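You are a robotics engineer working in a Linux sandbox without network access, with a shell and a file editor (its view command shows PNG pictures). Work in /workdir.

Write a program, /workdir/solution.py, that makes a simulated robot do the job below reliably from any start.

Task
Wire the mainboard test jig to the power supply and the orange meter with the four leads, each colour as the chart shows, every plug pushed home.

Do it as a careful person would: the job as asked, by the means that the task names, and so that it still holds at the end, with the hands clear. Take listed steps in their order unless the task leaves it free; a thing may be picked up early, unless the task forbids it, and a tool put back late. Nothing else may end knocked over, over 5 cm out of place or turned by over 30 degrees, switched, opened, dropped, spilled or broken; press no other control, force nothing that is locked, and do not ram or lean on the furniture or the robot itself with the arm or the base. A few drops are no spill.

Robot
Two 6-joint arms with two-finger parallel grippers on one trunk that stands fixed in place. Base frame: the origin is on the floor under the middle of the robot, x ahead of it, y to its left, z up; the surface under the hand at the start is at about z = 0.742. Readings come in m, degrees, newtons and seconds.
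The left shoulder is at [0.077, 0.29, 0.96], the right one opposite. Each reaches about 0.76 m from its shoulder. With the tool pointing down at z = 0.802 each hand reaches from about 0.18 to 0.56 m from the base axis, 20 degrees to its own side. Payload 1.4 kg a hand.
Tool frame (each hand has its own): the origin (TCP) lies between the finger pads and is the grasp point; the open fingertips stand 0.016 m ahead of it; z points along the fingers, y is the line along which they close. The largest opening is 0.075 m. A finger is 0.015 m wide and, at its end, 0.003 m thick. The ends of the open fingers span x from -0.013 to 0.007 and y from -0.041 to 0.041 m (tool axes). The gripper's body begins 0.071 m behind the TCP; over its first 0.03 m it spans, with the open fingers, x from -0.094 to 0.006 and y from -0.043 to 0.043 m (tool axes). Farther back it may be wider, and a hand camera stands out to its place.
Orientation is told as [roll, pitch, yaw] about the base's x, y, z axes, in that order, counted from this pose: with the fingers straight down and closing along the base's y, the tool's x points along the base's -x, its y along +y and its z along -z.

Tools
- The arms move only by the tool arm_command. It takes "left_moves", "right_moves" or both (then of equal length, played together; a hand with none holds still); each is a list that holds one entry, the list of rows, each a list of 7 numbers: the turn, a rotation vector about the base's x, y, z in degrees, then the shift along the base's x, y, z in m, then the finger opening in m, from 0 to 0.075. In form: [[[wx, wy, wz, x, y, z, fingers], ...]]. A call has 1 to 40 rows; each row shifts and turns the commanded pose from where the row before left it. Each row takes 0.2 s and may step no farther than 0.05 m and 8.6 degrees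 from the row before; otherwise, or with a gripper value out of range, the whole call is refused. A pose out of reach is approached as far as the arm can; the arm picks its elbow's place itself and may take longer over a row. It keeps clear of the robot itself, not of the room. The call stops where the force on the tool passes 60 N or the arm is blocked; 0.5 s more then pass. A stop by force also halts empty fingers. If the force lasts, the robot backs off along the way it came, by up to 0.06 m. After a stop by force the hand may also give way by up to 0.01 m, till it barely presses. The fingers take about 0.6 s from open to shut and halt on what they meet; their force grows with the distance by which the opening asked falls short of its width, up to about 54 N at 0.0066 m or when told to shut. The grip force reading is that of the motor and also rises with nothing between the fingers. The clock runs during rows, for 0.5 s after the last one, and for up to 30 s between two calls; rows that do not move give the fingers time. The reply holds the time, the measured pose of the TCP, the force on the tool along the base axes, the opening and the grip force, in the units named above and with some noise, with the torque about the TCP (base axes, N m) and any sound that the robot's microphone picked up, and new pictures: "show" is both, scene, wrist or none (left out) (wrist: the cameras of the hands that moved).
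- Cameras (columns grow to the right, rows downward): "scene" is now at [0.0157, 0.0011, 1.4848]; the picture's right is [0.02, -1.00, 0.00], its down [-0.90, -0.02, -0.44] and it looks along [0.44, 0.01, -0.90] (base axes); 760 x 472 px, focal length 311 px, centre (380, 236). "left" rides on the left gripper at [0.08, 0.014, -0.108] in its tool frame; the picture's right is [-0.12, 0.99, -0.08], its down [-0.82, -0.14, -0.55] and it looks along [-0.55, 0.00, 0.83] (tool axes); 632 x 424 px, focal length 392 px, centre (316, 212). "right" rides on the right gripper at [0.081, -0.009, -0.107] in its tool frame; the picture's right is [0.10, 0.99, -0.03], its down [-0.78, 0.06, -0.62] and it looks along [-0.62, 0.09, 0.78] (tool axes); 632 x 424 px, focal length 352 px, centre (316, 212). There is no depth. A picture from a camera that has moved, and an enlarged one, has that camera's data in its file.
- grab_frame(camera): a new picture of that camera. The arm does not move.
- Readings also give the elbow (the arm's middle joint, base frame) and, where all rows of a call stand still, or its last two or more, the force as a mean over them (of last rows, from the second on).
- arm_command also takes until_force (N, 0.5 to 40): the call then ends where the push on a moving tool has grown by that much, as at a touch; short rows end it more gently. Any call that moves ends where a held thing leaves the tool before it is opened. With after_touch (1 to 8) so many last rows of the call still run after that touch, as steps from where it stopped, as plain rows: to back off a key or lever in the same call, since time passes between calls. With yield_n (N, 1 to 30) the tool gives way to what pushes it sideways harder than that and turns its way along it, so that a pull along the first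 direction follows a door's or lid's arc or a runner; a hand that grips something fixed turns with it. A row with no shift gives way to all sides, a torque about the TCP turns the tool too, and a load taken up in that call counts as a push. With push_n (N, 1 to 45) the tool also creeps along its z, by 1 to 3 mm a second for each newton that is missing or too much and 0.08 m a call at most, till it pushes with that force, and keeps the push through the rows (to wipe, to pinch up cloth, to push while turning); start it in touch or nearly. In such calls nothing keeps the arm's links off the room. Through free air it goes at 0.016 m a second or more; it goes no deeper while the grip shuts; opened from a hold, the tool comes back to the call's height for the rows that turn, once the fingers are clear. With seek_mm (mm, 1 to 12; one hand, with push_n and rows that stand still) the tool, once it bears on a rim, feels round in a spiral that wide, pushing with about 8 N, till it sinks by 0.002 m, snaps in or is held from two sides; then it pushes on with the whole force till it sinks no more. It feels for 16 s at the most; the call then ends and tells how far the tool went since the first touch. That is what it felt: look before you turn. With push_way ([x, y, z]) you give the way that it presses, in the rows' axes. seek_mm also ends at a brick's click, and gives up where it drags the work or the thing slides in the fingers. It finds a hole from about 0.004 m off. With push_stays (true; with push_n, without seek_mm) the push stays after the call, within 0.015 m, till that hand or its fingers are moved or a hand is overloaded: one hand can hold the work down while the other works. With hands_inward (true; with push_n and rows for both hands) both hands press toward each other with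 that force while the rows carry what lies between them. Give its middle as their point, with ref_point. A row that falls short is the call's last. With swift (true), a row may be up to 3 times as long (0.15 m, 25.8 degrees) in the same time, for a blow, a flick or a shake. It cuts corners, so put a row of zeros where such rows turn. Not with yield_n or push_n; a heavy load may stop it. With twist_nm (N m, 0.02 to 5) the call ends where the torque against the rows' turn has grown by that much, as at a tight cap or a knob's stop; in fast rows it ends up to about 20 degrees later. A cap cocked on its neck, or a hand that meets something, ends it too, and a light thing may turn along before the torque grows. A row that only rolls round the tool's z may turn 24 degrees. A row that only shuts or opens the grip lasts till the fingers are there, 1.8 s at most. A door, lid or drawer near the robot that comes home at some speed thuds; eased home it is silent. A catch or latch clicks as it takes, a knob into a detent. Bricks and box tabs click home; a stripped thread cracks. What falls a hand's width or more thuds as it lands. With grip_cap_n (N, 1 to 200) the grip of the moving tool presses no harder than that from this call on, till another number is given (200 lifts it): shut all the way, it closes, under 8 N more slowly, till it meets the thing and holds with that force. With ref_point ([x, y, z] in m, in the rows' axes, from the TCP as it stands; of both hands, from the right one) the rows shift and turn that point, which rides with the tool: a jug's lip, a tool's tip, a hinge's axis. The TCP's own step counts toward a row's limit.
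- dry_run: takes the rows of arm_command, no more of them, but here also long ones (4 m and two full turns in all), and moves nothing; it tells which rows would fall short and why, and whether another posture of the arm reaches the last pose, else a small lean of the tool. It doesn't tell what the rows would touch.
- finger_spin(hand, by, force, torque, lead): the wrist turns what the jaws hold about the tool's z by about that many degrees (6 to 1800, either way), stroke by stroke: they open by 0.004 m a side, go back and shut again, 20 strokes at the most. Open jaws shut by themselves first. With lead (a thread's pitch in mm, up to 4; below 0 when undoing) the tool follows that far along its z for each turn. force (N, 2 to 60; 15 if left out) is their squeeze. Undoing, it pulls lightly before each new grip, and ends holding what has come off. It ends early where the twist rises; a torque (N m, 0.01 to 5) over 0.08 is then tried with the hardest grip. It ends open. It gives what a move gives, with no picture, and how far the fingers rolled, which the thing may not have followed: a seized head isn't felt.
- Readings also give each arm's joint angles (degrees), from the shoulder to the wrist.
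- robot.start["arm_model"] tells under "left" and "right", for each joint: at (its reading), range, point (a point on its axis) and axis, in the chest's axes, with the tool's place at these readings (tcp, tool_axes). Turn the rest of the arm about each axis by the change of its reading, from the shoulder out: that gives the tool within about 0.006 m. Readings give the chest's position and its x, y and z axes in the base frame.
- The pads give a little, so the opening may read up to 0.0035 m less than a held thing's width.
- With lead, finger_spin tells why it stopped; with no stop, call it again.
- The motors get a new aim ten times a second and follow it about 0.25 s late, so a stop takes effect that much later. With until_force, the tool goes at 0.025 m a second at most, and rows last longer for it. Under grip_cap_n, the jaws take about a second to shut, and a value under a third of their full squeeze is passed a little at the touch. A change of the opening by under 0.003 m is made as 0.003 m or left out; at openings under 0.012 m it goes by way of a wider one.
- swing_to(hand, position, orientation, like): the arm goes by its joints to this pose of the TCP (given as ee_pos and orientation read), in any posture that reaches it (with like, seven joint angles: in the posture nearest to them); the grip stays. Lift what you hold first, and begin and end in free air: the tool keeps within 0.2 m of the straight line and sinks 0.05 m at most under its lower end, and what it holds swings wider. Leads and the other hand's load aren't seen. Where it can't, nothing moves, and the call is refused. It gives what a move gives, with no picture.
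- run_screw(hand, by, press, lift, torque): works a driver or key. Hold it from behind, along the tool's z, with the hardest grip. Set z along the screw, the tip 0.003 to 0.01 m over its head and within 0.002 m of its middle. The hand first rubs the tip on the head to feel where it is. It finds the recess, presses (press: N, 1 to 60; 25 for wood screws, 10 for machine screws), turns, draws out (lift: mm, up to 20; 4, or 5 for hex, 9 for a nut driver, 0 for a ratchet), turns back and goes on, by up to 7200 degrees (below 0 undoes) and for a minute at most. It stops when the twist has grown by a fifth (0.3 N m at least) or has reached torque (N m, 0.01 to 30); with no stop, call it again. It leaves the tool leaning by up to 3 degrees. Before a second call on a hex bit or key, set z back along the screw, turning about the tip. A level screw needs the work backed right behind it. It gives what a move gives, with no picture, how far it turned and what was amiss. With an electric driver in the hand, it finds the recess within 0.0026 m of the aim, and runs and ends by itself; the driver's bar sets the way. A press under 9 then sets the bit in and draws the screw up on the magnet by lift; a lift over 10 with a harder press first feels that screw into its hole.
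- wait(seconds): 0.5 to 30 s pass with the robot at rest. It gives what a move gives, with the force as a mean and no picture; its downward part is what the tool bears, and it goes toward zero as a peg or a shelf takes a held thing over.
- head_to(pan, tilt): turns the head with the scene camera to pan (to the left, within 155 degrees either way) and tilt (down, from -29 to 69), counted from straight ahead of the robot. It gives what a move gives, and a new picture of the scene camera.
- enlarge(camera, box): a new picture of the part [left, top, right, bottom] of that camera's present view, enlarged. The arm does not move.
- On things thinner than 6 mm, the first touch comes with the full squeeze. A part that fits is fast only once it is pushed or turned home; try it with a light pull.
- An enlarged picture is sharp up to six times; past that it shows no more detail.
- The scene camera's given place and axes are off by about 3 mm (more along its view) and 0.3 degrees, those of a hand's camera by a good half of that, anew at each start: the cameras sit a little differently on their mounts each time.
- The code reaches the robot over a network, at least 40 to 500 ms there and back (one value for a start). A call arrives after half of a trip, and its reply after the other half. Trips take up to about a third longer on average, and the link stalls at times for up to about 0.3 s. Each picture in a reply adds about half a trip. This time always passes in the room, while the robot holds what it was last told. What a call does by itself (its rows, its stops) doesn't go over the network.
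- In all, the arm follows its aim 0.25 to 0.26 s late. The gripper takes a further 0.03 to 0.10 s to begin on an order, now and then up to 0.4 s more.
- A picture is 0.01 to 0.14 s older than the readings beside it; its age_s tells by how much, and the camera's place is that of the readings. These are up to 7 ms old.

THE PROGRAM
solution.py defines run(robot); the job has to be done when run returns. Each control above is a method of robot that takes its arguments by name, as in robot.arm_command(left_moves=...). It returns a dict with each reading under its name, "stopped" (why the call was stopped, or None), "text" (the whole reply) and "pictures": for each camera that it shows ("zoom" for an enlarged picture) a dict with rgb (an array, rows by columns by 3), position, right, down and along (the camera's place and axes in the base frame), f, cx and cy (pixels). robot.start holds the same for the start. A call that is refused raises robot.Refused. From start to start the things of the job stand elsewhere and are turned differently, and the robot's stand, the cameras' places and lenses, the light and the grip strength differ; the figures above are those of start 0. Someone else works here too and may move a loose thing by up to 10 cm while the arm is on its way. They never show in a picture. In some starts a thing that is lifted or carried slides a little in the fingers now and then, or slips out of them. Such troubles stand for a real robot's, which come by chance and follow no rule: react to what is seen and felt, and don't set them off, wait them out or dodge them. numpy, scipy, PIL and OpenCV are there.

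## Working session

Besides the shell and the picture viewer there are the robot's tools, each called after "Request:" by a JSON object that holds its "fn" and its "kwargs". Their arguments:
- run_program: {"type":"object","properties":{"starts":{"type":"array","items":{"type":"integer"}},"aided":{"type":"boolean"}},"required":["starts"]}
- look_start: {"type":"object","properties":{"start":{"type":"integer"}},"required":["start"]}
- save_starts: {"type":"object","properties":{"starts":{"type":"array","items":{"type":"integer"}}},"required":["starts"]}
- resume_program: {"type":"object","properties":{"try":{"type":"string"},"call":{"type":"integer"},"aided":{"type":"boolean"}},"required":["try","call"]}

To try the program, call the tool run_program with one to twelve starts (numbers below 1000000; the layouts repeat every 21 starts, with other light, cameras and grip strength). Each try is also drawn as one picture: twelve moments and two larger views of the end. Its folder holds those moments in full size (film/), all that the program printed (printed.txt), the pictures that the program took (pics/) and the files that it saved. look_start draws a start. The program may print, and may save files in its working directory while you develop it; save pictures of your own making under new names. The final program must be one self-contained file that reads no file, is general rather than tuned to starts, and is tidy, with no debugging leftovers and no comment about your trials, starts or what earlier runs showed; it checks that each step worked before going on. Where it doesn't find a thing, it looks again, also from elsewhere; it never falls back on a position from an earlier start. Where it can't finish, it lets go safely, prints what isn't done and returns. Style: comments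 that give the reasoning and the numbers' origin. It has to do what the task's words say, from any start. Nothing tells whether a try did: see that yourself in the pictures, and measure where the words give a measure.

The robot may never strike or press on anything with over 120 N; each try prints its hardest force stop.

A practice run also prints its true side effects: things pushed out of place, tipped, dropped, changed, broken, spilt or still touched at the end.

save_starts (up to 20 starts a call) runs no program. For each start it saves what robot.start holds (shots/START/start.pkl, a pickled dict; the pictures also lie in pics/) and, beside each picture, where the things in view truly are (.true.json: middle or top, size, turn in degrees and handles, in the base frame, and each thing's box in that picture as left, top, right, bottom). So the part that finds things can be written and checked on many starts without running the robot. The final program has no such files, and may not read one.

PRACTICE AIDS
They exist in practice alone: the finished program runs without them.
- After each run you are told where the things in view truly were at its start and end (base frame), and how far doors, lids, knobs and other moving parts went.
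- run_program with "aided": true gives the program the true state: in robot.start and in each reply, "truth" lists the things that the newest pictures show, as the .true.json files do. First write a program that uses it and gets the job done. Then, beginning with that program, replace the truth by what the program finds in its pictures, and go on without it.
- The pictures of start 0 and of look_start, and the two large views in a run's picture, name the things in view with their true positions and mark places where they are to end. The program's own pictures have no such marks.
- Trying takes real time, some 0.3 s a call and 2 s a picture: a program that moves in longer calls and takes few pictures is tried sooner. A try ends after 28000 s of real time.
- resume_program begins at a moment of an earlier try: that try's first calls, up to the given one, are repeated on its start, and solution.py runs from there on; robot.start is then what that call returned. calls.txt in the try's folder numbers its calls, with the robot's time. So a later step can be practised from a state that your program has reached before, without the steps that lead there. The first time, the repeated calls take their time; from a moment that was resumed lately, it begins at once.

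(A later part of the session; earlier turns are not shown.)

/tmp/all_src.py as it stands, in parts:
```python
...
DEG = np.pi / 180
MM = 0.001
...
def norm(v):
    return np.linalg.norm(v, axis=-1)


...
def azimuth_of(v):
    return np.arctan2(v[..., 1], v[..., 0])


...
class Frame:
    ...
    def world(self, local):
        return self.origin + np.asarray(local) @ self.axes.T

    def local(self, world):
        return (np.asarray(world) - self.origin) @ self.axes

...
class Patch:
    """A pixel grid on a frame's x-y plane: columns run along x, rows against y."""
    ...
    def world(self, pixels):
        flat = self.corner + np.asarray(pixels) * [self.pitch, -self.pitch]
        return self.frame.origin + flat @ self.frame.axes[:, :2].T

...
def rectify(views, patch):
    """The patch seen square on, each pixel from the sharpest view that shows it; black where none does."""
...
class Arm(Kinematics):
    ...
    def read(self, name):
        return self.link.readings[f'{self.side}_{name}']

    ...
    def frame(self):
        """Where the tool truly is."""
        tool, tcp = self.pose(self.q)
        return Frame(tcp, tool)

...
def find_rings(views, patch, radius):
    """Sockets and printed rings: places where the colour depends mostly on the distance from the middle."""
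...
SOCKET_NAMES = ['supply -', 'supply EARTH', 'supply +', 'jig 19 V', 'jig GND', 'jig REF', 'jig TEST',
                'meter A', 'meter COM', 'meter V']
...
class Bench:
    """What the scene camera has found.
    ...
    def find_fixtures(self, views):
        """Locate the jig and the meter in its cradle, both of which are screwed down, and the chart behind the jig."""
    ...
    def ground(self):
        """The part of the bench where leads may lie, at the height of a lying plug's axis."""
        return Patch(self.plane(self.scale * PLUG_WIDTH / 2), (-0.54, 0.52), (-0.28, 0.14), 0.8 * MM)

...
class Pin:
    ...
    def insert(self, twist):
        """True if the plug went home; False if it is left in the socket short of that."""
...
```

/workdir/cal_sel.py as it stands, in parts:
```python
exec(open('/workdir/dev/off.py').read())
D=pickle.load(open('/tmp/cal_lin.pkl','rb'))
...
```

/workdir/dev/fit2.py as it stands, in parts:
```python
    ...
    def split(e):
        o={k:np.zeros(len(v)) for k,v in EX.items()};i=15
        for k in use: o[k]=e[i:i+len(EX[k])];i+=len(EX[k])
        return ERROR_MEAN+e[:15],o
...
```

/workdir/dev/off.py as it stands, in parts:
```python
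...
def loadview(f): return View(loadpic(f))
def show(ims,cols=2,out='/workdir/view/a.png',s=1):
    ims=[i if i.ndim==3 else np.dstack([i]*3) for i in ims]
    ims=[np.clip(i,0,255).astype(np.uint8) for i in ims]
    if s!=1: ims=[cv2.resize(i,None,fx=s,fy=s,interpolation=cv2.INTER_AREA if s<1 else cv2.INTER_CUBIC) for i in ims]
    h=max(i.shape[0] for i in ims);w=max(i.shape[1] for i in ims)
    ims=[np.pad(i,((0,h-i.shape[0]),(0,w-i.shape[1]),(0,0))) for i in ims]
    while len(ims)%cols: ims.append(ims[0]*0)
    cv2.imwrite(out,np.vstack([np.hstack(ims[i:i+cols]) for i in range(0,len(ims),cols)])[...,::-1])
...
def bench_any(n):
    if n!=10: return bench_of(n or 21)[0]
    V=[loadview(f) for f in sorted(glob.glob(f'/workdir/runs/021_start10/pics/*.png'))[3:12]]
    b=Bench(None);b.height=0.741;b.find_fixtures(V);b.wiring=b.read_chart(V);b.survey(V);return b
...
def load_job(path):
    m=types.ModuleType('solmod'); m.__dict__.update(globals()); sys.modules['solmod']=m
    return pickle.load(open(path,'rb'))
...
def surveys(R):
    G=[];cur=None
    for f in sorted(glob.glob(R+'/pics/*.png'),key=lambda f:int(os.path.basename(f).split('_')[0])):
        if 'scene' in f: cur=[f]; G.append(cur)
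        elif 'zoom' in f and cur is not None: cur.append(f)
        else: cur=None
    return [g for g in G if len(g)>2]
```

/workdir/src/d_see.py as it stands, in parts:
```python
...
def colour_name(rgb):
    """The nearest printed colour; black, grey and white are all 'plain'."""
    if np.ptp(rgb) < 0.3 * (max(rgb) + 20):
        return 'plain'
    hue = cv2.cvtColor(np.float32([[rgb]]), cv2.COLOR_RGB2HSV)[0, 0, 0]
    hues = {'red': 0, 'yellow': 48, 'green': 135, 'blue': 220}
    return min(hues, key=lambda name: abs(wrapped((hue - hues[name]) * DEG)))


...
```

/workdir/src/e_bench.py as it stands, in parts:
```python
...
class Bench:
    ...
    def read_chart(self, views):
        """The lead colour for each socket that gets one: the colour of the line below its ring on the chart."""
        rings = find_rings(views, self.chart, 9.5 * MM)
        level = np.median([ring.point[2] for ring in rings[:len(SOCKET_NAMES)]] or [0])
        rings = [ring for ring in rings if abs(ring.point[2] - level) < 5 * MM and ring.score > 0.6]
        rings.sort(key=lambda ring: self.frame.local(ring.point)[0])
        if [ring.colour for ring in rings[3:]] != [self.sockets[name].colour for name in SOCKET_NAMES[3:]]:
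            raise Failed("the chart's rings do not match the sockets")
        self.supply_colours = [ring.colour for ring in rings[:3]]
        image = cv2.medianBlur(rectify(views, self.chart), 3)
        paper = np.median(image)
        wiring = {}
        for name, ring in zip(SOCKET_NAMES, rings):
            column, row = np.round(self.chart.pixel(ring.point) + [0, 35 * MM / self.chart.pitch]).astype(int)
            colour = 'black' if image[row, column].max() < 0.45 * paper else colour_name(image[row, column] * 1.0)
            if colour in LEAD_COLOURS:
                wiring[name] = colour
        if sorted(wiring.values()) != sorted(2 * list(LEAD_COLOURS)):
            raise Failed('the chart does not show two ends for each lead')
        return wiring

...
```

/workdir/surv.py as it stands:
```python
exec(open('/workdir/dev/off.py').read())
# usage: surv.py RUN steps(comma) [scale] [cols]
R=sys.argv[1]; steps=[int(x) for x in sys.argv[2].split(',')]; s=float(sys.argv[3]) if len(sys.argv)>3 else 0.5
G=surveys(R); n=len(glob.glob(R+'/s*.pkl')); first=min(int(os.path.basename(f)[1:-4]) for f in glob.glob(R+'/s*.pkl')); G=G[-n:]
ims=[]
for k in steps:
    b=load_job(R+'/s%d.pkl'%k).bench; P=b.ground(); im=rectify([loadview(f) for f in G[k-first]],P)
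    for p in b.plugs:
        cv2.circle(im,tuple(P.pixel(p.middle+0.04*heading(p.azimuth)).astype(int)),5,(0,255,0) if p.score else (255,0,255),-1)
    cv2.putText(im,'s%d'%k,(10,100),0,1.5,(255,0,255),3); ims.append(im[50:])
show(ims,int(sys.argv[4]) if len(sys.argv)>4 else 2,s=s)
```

View /workdir/view/a.png

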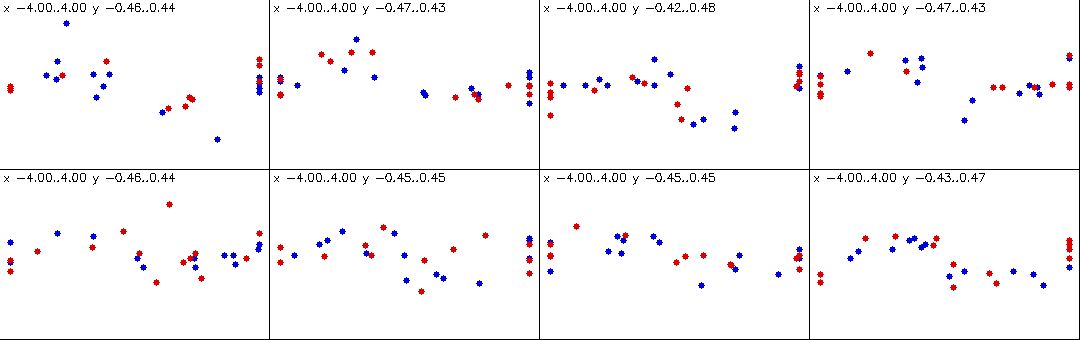

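```bash
cd /workdir && cat > tcol.py <<'EOF'
exec(open('/workdir/dev/off.py').read())
cn=colour_name
def colour_name(rgb):
    class S(str): pass
    s=S(cn(rgb)); s.rgb=np.int32(rgb); return s
ims=[]
for R in sys.argv[1:]:
    G=surveys(R); b=Bench(None); V=[loadview(f) for f in G[0]]; b.find_fixtures(V)
    fs=sorted(glob.glob(R+'/pics/*.png'),key=lambda f:int(os.path.basename(f).split('_')[0])); i=fs.index(G[0][-1])+1; C=[fs[i]]
    while i+len(C)<len(fs) and 'zoom' in fs[i+len(C)]: C.append(fs[i+len(C)])
    C=[loadview(f) for f in C]; rings=sorted(find_rings(C,b.chart,9.5*MM)[:10],key=lambda r:b.frame.local(r.point)[0]); im=rectify(C,b.chart)
    mat=np.median(rectify(V, Patch(b.frame, (-0.3, 0.3), (-0.2, -0.06), 3 * MM)), axis=(0, 1))
    print(R[5:],'paper',np.median(im,(0,1)),'mat',mat,'\n  chart',' '.join(r.colour[0]+str(r.colour.rgb) for r in rings),'\n  sock',' '.join(s.colour[0]+str(s.colour.rgb) for s in b.sockets.values()))
    ims.append(im)
show(ims[:2],2)
EOF
python3 tcol.py runs/051_start{23,22,24,25,26,27,30,31,50} runs/048* runs/032* | sed 's/  */ /g'
```

```text
051_start23 paper [192. 170. 158.] mat [175. 161. 156.] 
 chart p[27 24 23] g[ 40 123 54] r[176 39 31] p[54 47 39] r[177 38 27] p[32 26 22] y[206 157 26] p[114 100 92] y[37 24 14] r[182 39 22] 
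 sock r[207 47 53] p[48 41 37] b[ 59 100 185] y[249 184 42] p[138 127 125] p[48 44 41] r[226 51 32]
051_start22 paper [139. 138. 140.] mat [128. 135. 142.] 
 chart p[14 18 20] g[27 99 45] r[124 30 34] p[42 43 41] p[19 20 20] b[ 28 63 133] y[149 127 26] p[78 80 82] p[23 18 15] r[128 30 28] 
 sock r[141 44 48] p[33 35 36] b[ 46 81 164] y[183 156 49] p[ 98 103 110] p[32 33 35] r[150 46 46]
051_start24 paper [191. 177. 166.] mat [149. 146. 143.] 
 chart p[26 25 24] g[ 42 127 62] r[168 42 31] p[31 28 22] r[170 42 29] p[29 25 22] y[200 165 19] p[112 106 101] p[33 28 22] r[170 42 26] 
 sock r[204 53 43] p[48 41 39] b[ 65 104 206] y[240 199 43] p[121 117 115] p[47 43 41] r[201 53 40]
051_start25 paper [184. 183. 172.] mat [162. 168. 165.] 
 chart p[24 26 25] g[ 48 132 61] r[159 46 52] p[57 58 53] r[162 47 52] p[31 32 26] y[197 166 44] p[103 105 98] p[29 27 20] r[151 43 43] 
 sock r[170 58 64] p[44 45 42] b[ 59 103 171] y[200 176 66] p[123 127 126] p[45 45 44] r[200 56 63]
051_start26 paper [183. 181. 167.] mat [156. 160. 155.] 
 chart p[23 24 24] g[ 40 126 59] r[159 42 35] p[48 49 42] r[158 42 33] p[25 27 23] b[ 40 81 156] p[104 106 99] p[31 28 20] r[167 44 31] 
 sock r[147 52 43] p[36 37 33] b[ 54 85 159] y[199 174 53] p[125 129 128] p[45 46 43] r[201 57 69]
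051_start27 paper [200. 178. 169.] mat [177. 163. 163.] 
 chart p[27 24 24] g[ 38 125 62] r[181 42 27] p[34 28 23] r[183 42 25] b[ 44 76 166] y[211 166 17] p[116 104 99] p[35 26 19] r[188 43 21] 
 sock r[202 55 40] p[50 44 42] b[ 66 98 203] y[247 195 34] p[134 124 126] p[49 43 42] r[223 52 44]
051_start30 paper [177. 179. 166.] mat [122. 130. 124.] 
 chart p[20 25 23] g[ 46 127 64] r[149 48 45] p[52 55 49] r[149 47 42] p[25 28 24] b[ 42 84 152] p[103 106 99] p[28 26 18] r[146 43 33] 
 sock r[159 61 51] p[43 47 43] b[ 61 96 176] y[207 185 57] p[107 113 112] p[37 39 37] r[166 53 39]
051_start31 paper [192. 194. 196.] mat [151. 161. 169.] 
 chart p[25 30 33] g[ 47 140 74] r[165 51 55] p[60 62 60] r[165 51 52] p[30 33 33] y[207 182 52] p[117 119 119] p[36 31 25] r[170 50 44] 
 sock r[186 59 64] p[41 45 48] b[ 59 108 211] y[224 198 62] p[119 128 136] p[44 47 48] r[206 57 55]
051_start50 paper [203. 196. 174.] mat [156. 155. 144.] 
 chart p[29 30 26] g[ 42 142 67] r[184 50 26] p[34 34 24] r[186 50 26] p[31 30 25] y[210 183 20] p[114 114 102] p[31 28 21] r[182 49 21] 
 sock r[207 57 34] p[45 44 39] b[ 60 101 198] y[225 194 24] p[127 127 121] p[46 44 41] r[207 57 40]
048_start21 paper [192. 186. 190.] mat [151. 154. 165.] 
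 chart p[23 25 30] g[ 40 135 76] r[172 46 38] p[53 53 52] r[173 46 36] p[29 30 31] y[206 179 33] p[115 115 119] p[34 28 23] r[172 46 27] 
 sock r[218 60 67] p[47 48 52] b[ 61 115 238] y[249 213 52] p[126 129 141] p[47 48 50] r[219 58 55]
048_start28 paper [207. 193. 200.] mat [198. 195. 206.] 
 chart p[27 28 33] g[ 46 141 73] r[185 46 54] p[67 64 63] r[186 47 54] p[33 32 37] b[ 46 92 193] p[124 118 127] p[39 30 28] r[191 46 45] 
 sock r[212 70 67] p[54 52 59] b[ 77 115 233] y[250 213 72] p[146 145 158] p[55 52 57] r[246 64 79]
048_start29 paper [174. 170. 154.] mat [163. 166. 158.] 
 chart p[24 26 22] g[ 38 124 54] r[154 41 32] p[40 40 31] r[157 42 32] p[26 27 22] y[183 156 24] p[ 99 100 91] p[29 25 18] r[155 41 29] 
 sock r[196 50 50] p[43 41 37] b[ 54 100 184] y[218 181 37] p[117 120 115] p[43 43 39] r[183 58 48]
032_start0 paper [177. 164. 156.] mat [135. 132. 130.] 
 chart p[22 21 22] g[ 35 120 59] r[163 39 26] r[163 39 24] p[25 23 21] b[ 40 74 158] y[188 157 18] p[105 101 97] p[30 24 18] r[159 38 18] 
 sock r[200 57 42] p[48 44 42] b[ 65 102 205] y[227 194 48] p[120 116 117] p[45 43 42] r[202 55 42]
032_start5 paper [152. 148. 146.] mat [130. 132. 137.] 
 chart p[16 18 18] g[ 35 101 45] r[127 33 43] p[32 32 30] p[17 17 18] b[ 29 67 126] y[163 133 35] p[86 87 88] p[23 19 17] r[132 33 41] 
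 sock r[133 39 39] p[29 29 29] b[ 42 74 147] y[175 146 42] p[102 104 109] p[34 34 35] r[160 49 44]
032_start7 paper [190. 165. 146.] mat [175. 161. 146.] 
 chart p[26 22 19] g[ 41 121 53] r[176 39 25] p[47 38 27] r[178 41 24] b[ 49 78 147] y[202 159 18] p[115 101 90] y[36 24 16] r[179 39 19] 
 sock r[201 64 43] p[58 49 39] b[ 77 106 180] y[217 190 68] p[135 122 113] p[49 42 38] r[216 55 35]
```

View /workdir/view/a.png

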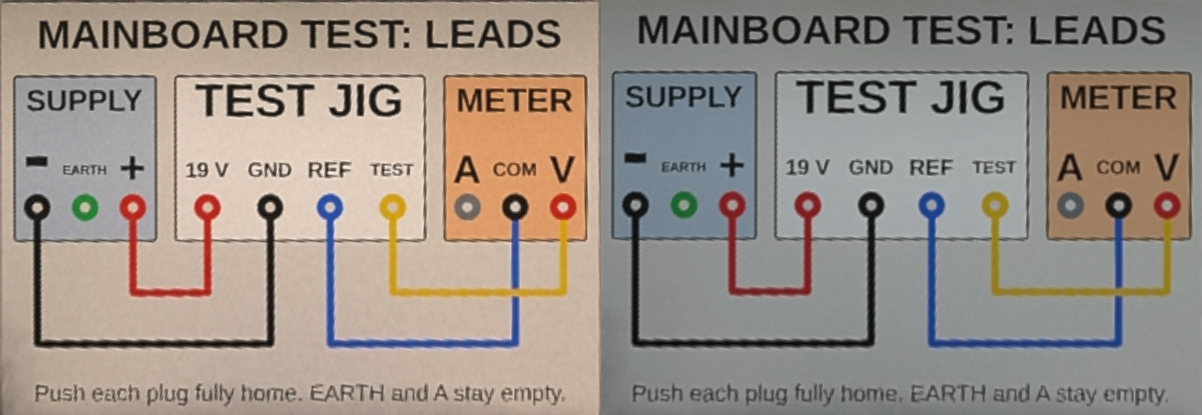

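```bash
cd /workdir && python3 - <<'EOF'
import sys; sys.path.insert(0,'/workdir'); from ed import *
sub('d_see','''    if np.ptp(rgb) < 0.3 * (max(rgb) + 20):
''','''    if np.ptp(rgb) < 0.2 * max(rgb) + 28:       # a colour cast makes up to 25 of it, a true colour over 60
''')
sub('e_bench','''        if [ring.colour for ring in rings[3:]] != [self.sockets[name].colour for name in SOCKET_NAMES[3:]]:
''','''        unlike = sum(ring.colour != self.sockets[name].colour for ring, name in zip(rings[3:], SOCKET_NAMES[3:]))
        if len(rings) != len(SOCKET_NAMES) or unlike > 1:
''')
sub('e_bench','''        paper = np.median(image)
''','''        image = image * (180 / np.median(image, axis=(0, 1)))       # the paper becomes a neutral light grey
''')
sub('e_bench',"< 0.45 * paper else colour_name(image[row, column] * 1.0)","< 80 else colour_name(image[row, column])")
EOF
W=200 python3 ins.py runs/051_start27; python3 surv.py runs/051_start27 0,2,3,4,5,6,7,8 0.55 2
```

```text
== runs/051_start27
 <s0@98> jig 19 V red [ 0.09 -0.07] ('left', 0.7, ([-0.64,  0.  ,  0.77]))
   g10.9 r0.89[-1.3 -1.1 -0.6]      |t -4 -2 -0 -0 -0 |s(-0) -0.4 -0.4 -0.3 -0.1 -0.1 0.8 2.4 3.0 3.5 |p(0.8,0.8) 8 11 12 12 13 14 15 17 |uF13/11 14
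 <s1@162> jig TEST yellow [-0.04 -0.16] ('right', 0.5, ([0.87, 0.  , 0.48]))
   g10.9 r0.86[ 0.1 -0.1 0.1]      |t -4 -2 -0 -0 0 |s(1) 0.3 0.3 0.5 0.7 1.0 1.8 3.6 4.8 |p(-0.7,-2.4) 9 12 14 15 17 |uF11/6 15
 <s2@221> jig REF blue [-0.06 -0.22] ('left', 0.2, ([0.87, 0.  , 0.48]))
   g10.9 r0.77[ 0.2 0.6 -0. ]      |t -4 -2 -1 -1 |s(0) -1.0 -1.0 -1.0 -0.3 -0.5 -0.5 -0.5 -0.5 -0.6 -0.5 -0.6 -0.6 -0.4 |t -24 -4 -2 -1 -1 |s(2) -1.0 -1.0 -0.8 -0.6 -0.5 -0.5 -0.5 -0.5 -0.4 -0.5 -0.4 -0.3 |t -24 -4 -2 -1 -1 |s(-2) -1
 <s3@324> jig GND black [ 0.18 -0.21] ('left', 0.7, ([-0.64,  0.  ,  0.77]))
   g10.9 r0.89[-1.5 -0.4 -0.5]      |t -4 -2 1 1 2 2 |s(0) 1.9 1.9 1.6 2.0 1.9 1.6 4.5 5.1 5.6 |p(0.6,1.0) 11 13 14 15 16 16 18 20 |uF15/10 17
 <s4@390> supply - black [-0.33 -0.14] ('left', 1.3, ([-0.77,  0.  ,  0.64]))
   g11.2 r0.51[1.4 1.4 1.3]      |t -4 -2 -0 2 3 3 |s(-0) 3.5 3.6 3.7 3.8 3.6 4.3 6.3 6.8 7.6 |p(1.9,0.8) 11 14 16 16 17 21 23 27 |uF5/7 27
 <s5@450> supply + red [-0.36 -0.18] ('left', 0.3, ([-0.64,  0.  ,  0.77]))
   g10.9 r0.88[-0. -0.9 0. ]      |t -4 -2 -1 2 4 4 4 |s(1) 4.4 4.4 4.2 4.3 4.8 5.1 6.3 7.3 |p(-0.1,-1.1) 10 12 14 17 19 21 21 22 24 24 |uF11/8 26
 <s6@512> meter COM blue [ 0.26 -0.18] ('left', 0.7, ([0.87, 0.  , 0.48]))
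   g10.9 r0.42[-11.2 -18.9  2.7] r0.46[1.2 0.6 1.1]      |t -4 -3 -2 1 2 2 |s(-0) 2.3 2.3 3.2 3.6 3.3 5.0 6.6 7.4 |p(-0.2,-2.1) 13 15 16 18 19 20 22 23 26 30 31 32 34 38
  [569] heard None stopped stopped in row 2 (left hand): the force on the tool passed its limit at 73 N (the readings are from after the stop); the commanded pose is now the measured one
Leaving the plug as it is: stopped in row 2 (left hand): the force on the tool passed its limit at 73 N (the readings are from after the stop); the commanded pose is now the measured one.
 <s7@580> meter V yellow [ 0.35 -0.18] None
  stage right 0.54 0 [ 0.3452 -0.1793  0.2893 -0.2096] 210 169
   g11.2 <s8@618> UNSEEN ['meter COM']
meter V yellow [ 0.29 -0.22] ('right', 0.4, ([0.87, 0.  , 0.48]))
   g11.2 r0.57[ 21.5 -17.5  1.7]      |t -13 |s(-1) -14.4 -14.4 -13.7 -13.5 -13.3 -12.9 -12.9 -13.0 -12.9 -12.8 -12.5 -12.7 |t -16 -12 |s(0) -12.8 -12.8 -12.4 -12.3 -12.2 -12.3 -12.0 -12.0 -12.1 -12.1 -11.5 -11.8 |t -15 -12 |s(-4) -11.6 
meter V: the pin did not find the hole.
 <s9@755> UNSEEN ['meter COM']
meter V yellow [ 0.34 -0.15] ('right', 0.8, ([0.92, 0.  , 0.39]))
   g10.9 r0.4[2.8 1.6 5.3] r0.74[ -2.8 -20.9 -9.6] r0.55[ 8.2 -11.4  8.4] r0.39[-1.1 15.9 10.3]      |t -13 |s(-1) -12.7 -12.7 -12.2 -11.9 -11.7 -11.7 -11.6 -12.0 -11.5 -11.5 -11.4 -10.9 -10.2 -9.7 -9.3 |t -13 -9 |s(2) -9.1 -9.1 -8.5 -8.4 -8.2 -8.2 -8.1 -8.1 -7.9 -7.8 -7.9 -7.7 -7.8 |t -12 -9 |s(-1)
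meter V: the pin did not find the hole.
['right hand out of reach, approached as far as the arm can: row 3 (row 3: joint 4 at its end (1 is at the shoulder); short by 0.013 m and 0.0 degrees)']
 <s10@897> meter V yellow [ 0.35 -0.19] None
  stage right 0.27 0 [ 0.3528 -0.1856  0.3517 -0.2048] 188 -173
   g10.9 <s11@935> meter V yellow [ 0.35 -0.2 ] None
  stage right 0.44 0 [ 0.3493 -0.2016  0.3302 -0.2096] 188 -172
   g10.9 <s12@973> meter V yellow [ 0.33 -0.21] ('right', 0.8, ([0.92, 0.  , 0.39]))
   g10.9 r0.67[ 5.8 -5.7 7.5] r0.47[-2.5 15.1 9.2] r0.45[-9.1 17.9 0.6] r0.53[-4.5 12.3 8.1] r0.52[ 9.1 -7.9 7.1]      |t -9 |s(-1) -9.4 -9.4 -9.0 -8.7 -8.3 -8.3 -7.9 -7.9 -7.8 -7.3 -7.4 -7.6 |t -20 -9 |s(2) -8.8 -8.8 -8.5 -7.9 -7.7 -7.4 -7.5 -7.3 -7.0 -6.8 -6.9 -6.6 -6.9 -6.7 |t -20 -9 |s(-2) -9.2 -9.2 -8.8 -8.7 -8.
meter V: the pin did not find the hole.
 <s13@1115> meter V yellow [ 0.35 -0.13] ('right', 0.4, ([0.87, 0.  , 0.48]))
   g11.2 r0.6[ 20.9 -18.  2.1] r0.37[ 6.3 -1.2 5.4] r0.66[ 4.4 -0.7 7.5] r0.39[-15.  17.4 -0.5] r0.36[-8.4 14.3 4.5]      |t -11 |s(-1) -10.8 -10.8 -10.6 -10.0 -10.0 -9.7 -9.5 -9.2 -9.2 -9.0 -8.9 -8.6 -8.4 -8.5 |t -18 -9 |s(3) -9.9 -9.9 -9.4 -9.0 -8.7 -8.6 -8.3 -8.0 -8.0 -7.8 -7.7 -7.5 -7.1 |t -16 -8 |s(-7) -7.5 -7.5 -6
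  [1201] heard None stopped stopped in row 3 (right hand): the arm was blocked; the commanded pose is now the measured one
Leaving the plug as it is: stopped in row 3 (right hand): the arm was blocked; the commanded pose is now the measured one.
 <s14@1212> Not done: the plug in meter COM was not heard to snap home; the plug in meter V was not heard to snap home.
```

View /workdir/view/a.png

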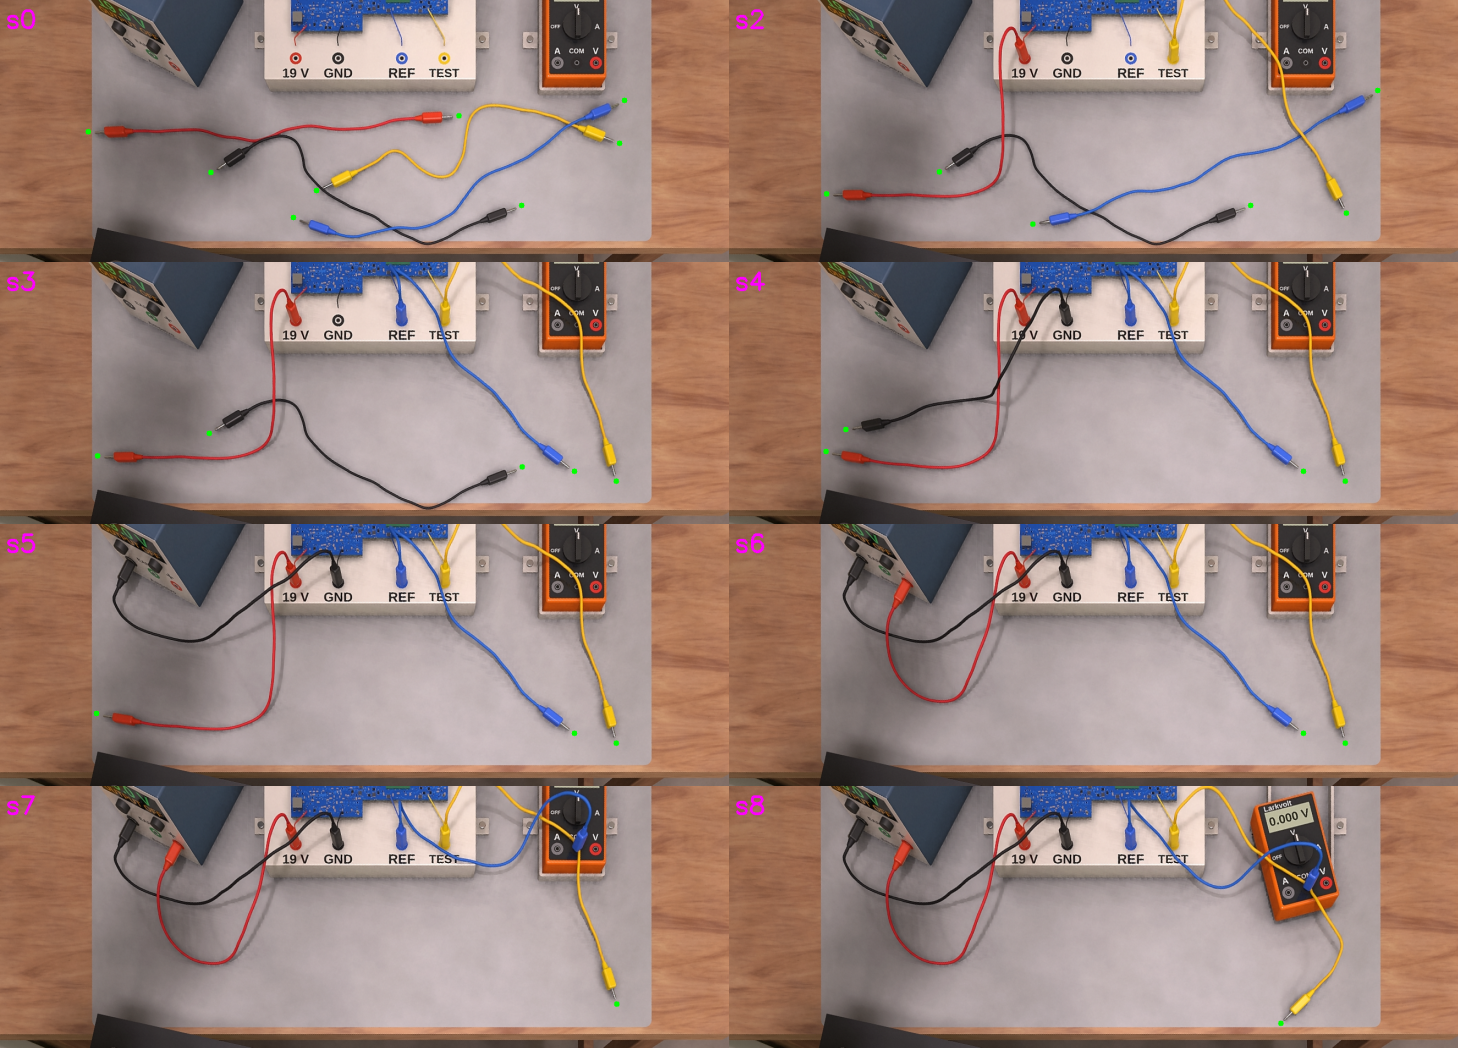

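```bash
cd /workdir && for r in runs/051_start{22,24,25,26,30,31,50} runs/048* runs/050*; do echo $r $(grep -E '^(jig|meter|supply) .*\]' $r/printed.txt | sed -E "s/^(jig|meter|supply) (19 V|[^ ]*) .*(None|left|right).*/\2:\3/; s/None/~/; s/left/L/; s/right/R/" | tr '\n' ' '); done
cat > ends.py <<'EOF'
exec(open('/workdir/dev/off.py').read())
ims=[]
for R in sys.argv[1:]:
    G=surveys(R); k=max(int(os.path.basename(f)[1:-4]) for f in glob.glob(R+'/s*.pkl')); job=load_job(R+'/s%d.pkl'%k); b=job.bench
    P=Patch(b.ground().frame,(-0.5,0.45),(-0.25,0.2),1.3*MM); im=rectify([loadview(f) for f in G[-1]],P); cv2.putText(im,R[5:],(10,330),0,0.8,(255,0,255),2); ims.append(im)
    c=[0,0.07,0]; print(R,'supply moved',norm(b.supply.world(c)-job.supply_at_first.world(c)).round(3),round(azimuth_of(b.supply.axes[:,0]@job.supply_at_first.axes)/DEG))
show(ims,2)
EOF
python3 ends.py runs/051_start{22,24,25,26,31,50}
```

```text
runs/051_start22 19 V:L GND:L TEST:R REF:R -:~ -:L +:~ +:L COM:~ COM:R V:R
runs/051_start24 GND:L 19 V:L REF:R TEST:~ TEST:~ TEST:R +:~ +:L -:~ -:L COM:R V:~ V:R
runs/051_start25 GND:L REF:R TEST:R 19 V:L +:R -:R V:R COM:R
runs/051_start26 GND:L REF:R TEST:R 19 V:~ 19 V:~ 19 V:~ 19 V:~ 19 V:~ 19 V:L +:~ +:L -:~ -:R -:R -:~ -:R COM:R V:R
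runs/051_start30 TEST:R 19 V:L GND:L REF:R -:L -:L +:~ +:~ -:~ -:~ -:L +:~ +:~ +:L +:L COM:R V:R +:L +:~ +:~ +:~ +:~ +:~
runs/051_start31 19 V:L TEST:R REF:R GND:L -:~ -:R +:R COM:R V:R
runs/051_start50 TEST:R REF:R 19 V:~ 19 V:~ 19 V:~ 19 V:~ 19 V:~ 19 V:L GND:~ GND:~ GND:~ GND:~ GND:L -:~ -:~ -:~ +:~ +:~ +:L -:~ COM:R V:R -:~ -:~
runs/048_start21 19 V:~ 19 V:L TEST:~ TEST:R REF:R GND:L -:~ -:~ -:R +:~ +:R COM:R V:R
runs/048_start28 GND:~ GND:L REF:R TEST:R 19 V:~ 19 V:L -:R +:~ +:R V:R COM:R
runs/048_start29 TEST:R 19 V:L REF:R GND:~ GND:~ GND:L +:~ +:R -:~ -:~ -:~ -:~ -:~ COM:~ COM:R COM:~ COM:~ V:R COM:R V:~ V:~ V:~ V:R
runs/050_start29 -:~ -:~ -:~ -:L COM:~ COM:~ COM:R COM:~ COM:R V:R COM:~ V:~
runs/051_start22 supply moved 0.006 0
runs/051_start24 supply moved 0.018 0
runs/051_start25 supply moved 0.0 0
runs/051_start26 supply moved 0.0 0
runs/051_start31 supply moved 0.0 0
runs/051_start50 supply moved 0.036 16
```

View /workdir/view/a.png

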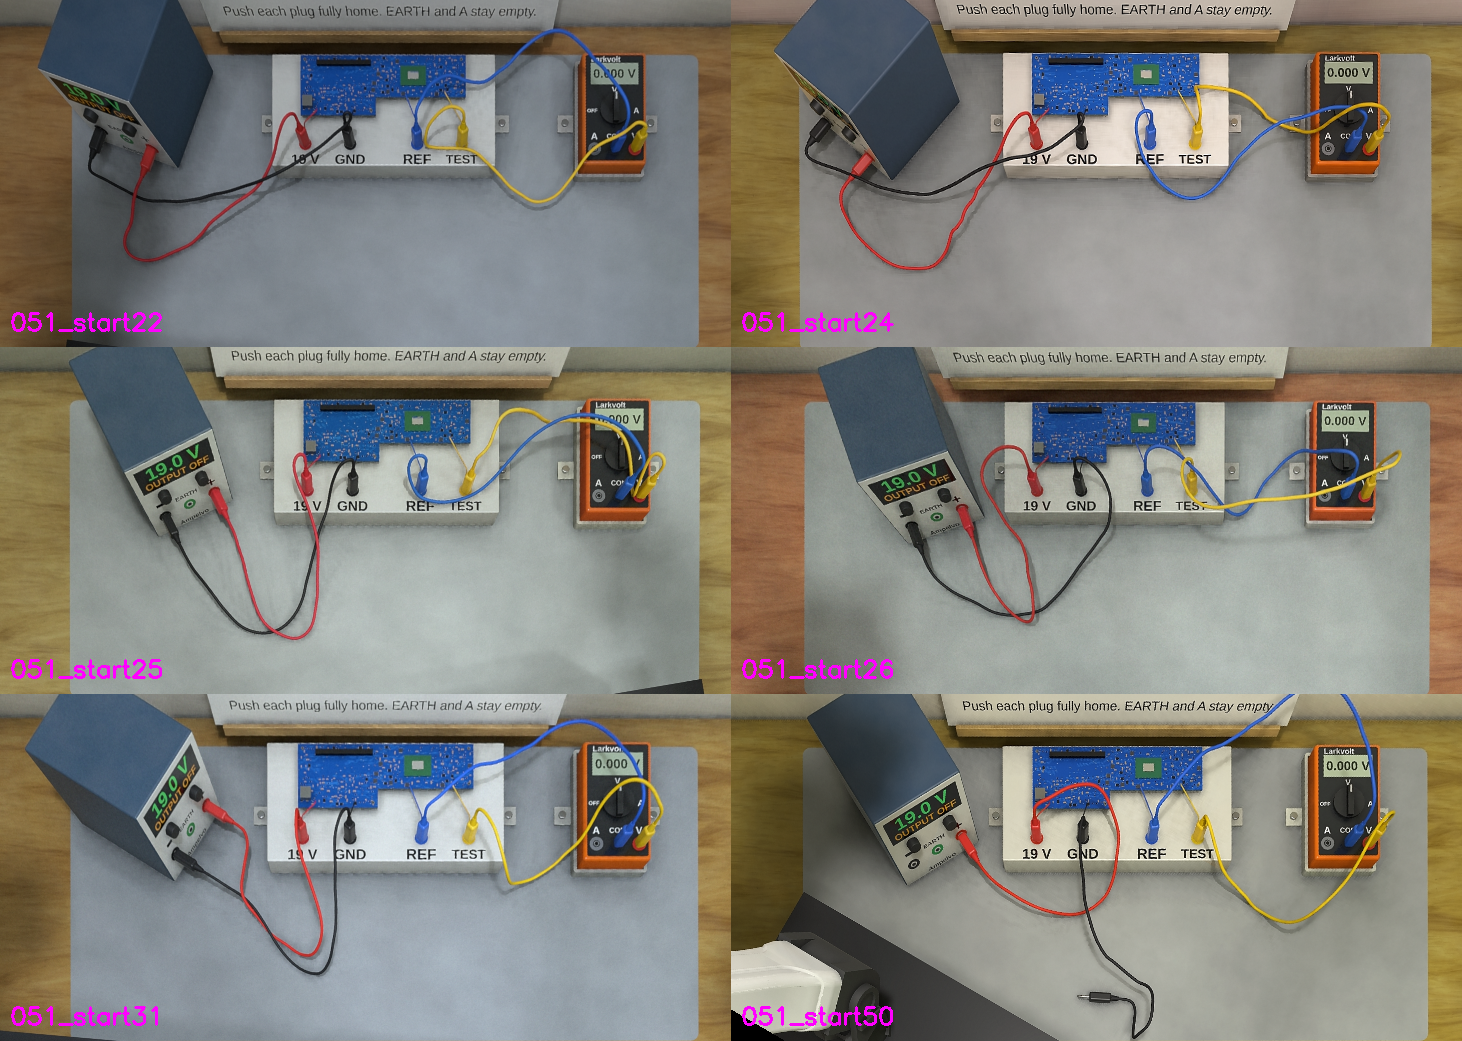

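```bash
cd /workdir && W=100 python3 ins.py runs/051_start50 | cut -c1-170; python3 surv.py runs/051_start50 2,3,4,5,6,7,8,9,10,11,12,13,15,16,17,18,19,20,23,24,25 0.38 3
```

```text
== runs/051_start50
 <s0@100> jig TEST yellow [-0.11 -0.13] ('right', 0.7, ([-0.64,  0.  ,  0.77]))
   g10.4 r0.89[-1.3 -0.5 -0.4]      |t -6 -3 -2 -1 |s(0) 0.2 -0.0 0.1 0.2 0.3 0.4 0.4 0.5 2.7 3.4 3.9 |p(-1.5,2.4) 11 12 13 15 18 |uF7/
 <s1@163> jig REF blue [-0.01 -0.22] ('right', 0.5, ([0.87, 0.  , 0.48]))
   g10.8 r0.85[-0.8 1.8 0.7]      |t -6 -3 -0 0 0 |s(0) 1.0 1.0 1.4 1.2 1.3 1.3 1.4 1.5 1.3 1.3 1.3 1.1 |t -22 -4 -2 0 0 1 |s(4) 0.4 
 <s2@267> jig 19 V red [-0.22 -0.09] None
  stage left 2.81 0.06187969952768504 [-0.2338 -0.1229 -0.2072 -0.0984] 116 105
   g1.8 <s3@306> jig 19 V red [-0.2  -0.07] None
  stage left 2.62 0.06748954270779192 [-0.228  -0.1006 -0.201  -0.0863] 95 99
   g1.4 <s4@345> jig 19 V red [-0.18 -0.06] None
  stage left 2.46 0.06634006753710577 [-0.211  -0.0855 -0.2092 -0.0745] 87 86
   g1.4 <s5@384> jig 19 V red [-0.2  -0.06] None
  stage left 2.41 0.06364112461377358 [-0.2187 -0.0808 -0.2077 -0.0889] 84 92
   g1.4 <s6@423> jig 19 V red [-0.19 -0.07] None
  stage left 2.48 0.05338322370381355 [-0.2095 -0.0821 -0.2021 -0.0874] 74 101
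   g1.4 <s7@462> jig 19 V red [-0.21 -0.1 ] ('left', 1.2, ([0.87, 0.  , 0.48]))
   g10.8 r0.83[-0.2 0.6 0.5]      |t -5 -4 -1 1 1 |s(-1) 0.7 0.7 0.8 1.1 0.9 1.2 2.0 3.6 4.7 |p(0.8,0.2) 8 11 13 15 17 |uF1/6 15
 <s8@525> jig GND black [-0.22 -0.15] None
  stage left 3.6 0.10310184938273884 [-0.2277 -0.193  -0.2052 -0.1131] 123 115
   g1.4 <s9@563> jig GND black [-0.18 -0.15] None
  stage left 3.01 0.05891066849510045 [-0.2057 -0.2098 -0.1306 -0.1649] 142 138
   g1.8 <s10@601> jig GND black [-0.09 -0.11] None
  stage left 2.51 0.06957139683569281 [-0.1424 -0.1512 -0.1923 -0.0912] 120 98
   g0.7 <s11@638> jig GND black [ 0.15 -0.05] None
  stage right 2.31 0.03979216394823778 [ 0.144  -0.0533  0.1059 -0.0889] -9 -11
   g1.8 <s12@674> jig GND black [ 0.16 -0.06] ('left', 0.6, ([-0.64,  0.  ,  0.77]))
   g10.8 r0.91[0.2 0.9 0.3]      |t -5 -2 -2 -1 |s(0) -1.2 -1.2 -1.5 -1.3 -1.3 0.6 1.8 2.3 |p(0.3,-0.7) 8 10 11 12 15 |uF6/6 13
 <s13@734> turning supply 14.0
Clearing away: no free way was found for the left arm.
 <s14@748> turning supply 7.0
 <s15@763> supply - black [-0.1  -0.18] None
  stage left 0.69 0 [-0.0955 -0.1791 -0.0469 -0.1203] 72 50
   g10.8 <s16@802> supply - black [-0.05 -0.14] None
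  stage left 0.56 0 [-0.053  -0.1423 -0.0299 -0.1248] 20 41
   g10.8 <s17@841> supply - black [-0.04 -0.15] None
  stage left 0.4 0 [-0.0367 -0.1466 -0.0262 -0.0725] 17 29
   g10.8 <s18@877> supply + red [-0.15 -0.11] None
  stage left 2.65 0.06523803395592198 [-0.1404 -0.1204 -0.1761 -0.0765] 162 100
   g25.6supply +: the fingers stayed 25.6 mm apart and did not get the red lead.
 <s19@899> supply + red [-0.15 -0.11] None
  stage left 2.88 0.06524784980652482 [-0.1404 -0.1204 -0.1963 -0.0867] 162 88
   g25.6supply +: the fingers stayed 25.6 mm apart and did not get the red lead.
 <s20@921> supply + red [-0.15 -0.11] ('left', 1.6, ([0.96, 0.  , 0.29]))
   g10.8 r0.84[0.1 0.7 0.3]      |t -4 -3 -1 1 2 2 |s(0) 1.2 1.2 1.7 2.1 1.9 1.9 2.1 3.6 4.1 5.6 |p(-0.2,-0.3) 5 4 4 |uF0/7 1 |t -25
 <s21@1000> supply - black [-0.04 -0.11] None
  stage left 1.76 0 [-0.0367 -0.1108  0.0182 -0.0855] 3 -5
   g0.0supply -: the fingers stayed 0.0 mm apart and did not get the black lead.
 <s22@1025> meter COM blue [ 0.31 -0.19] ('right', 0.4, ([0.87, 0.  , 0.48]))
   g10.8 r0.7[ 0.5 -0.2 0.4]      |t -3 -1 -0 -0 0 |s(0) 0.2 0.1 0.5 0.9 1.6 1.5 0.8 2.5 4.3 4.9 |p(1.0,2.3) 11 13 17 |uF9/4 16
 <s23@1081> meter V yellow [ 0.32 -0.1 ] ('right', 0.7, ([-0.64,  0.  ,  0.77]))
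   g10.8 r0.44[17.5 7.8 3.6] r0.38[4.8 1.4 0.2] r0.38[ 7.5 21.8 10.6] r0.36[-2.1 17.4 8.3] r0.35[-0.7 -8.1 -2.2] r0.91[-1.5 1.  0. ]      |t -4 -3 -1 1 1 |s(1) 1.2 1.2 1.
 <s24@1140> supply - black [-0.05 -0.14] None
  stage right 0.57 0 [-0.0538 -0.143   0.0287 -0.1004] 3 -10
   g10.8 <s25@1179> supply - black [ 0.02 -0.11] None
  stage left 1.85 0.04063698504470799 [ 0.0106 -0.1426  0.0285 -0.1923] -112 -123
   g1.1 <s26@1217> Not done: supply - has no plug.
```

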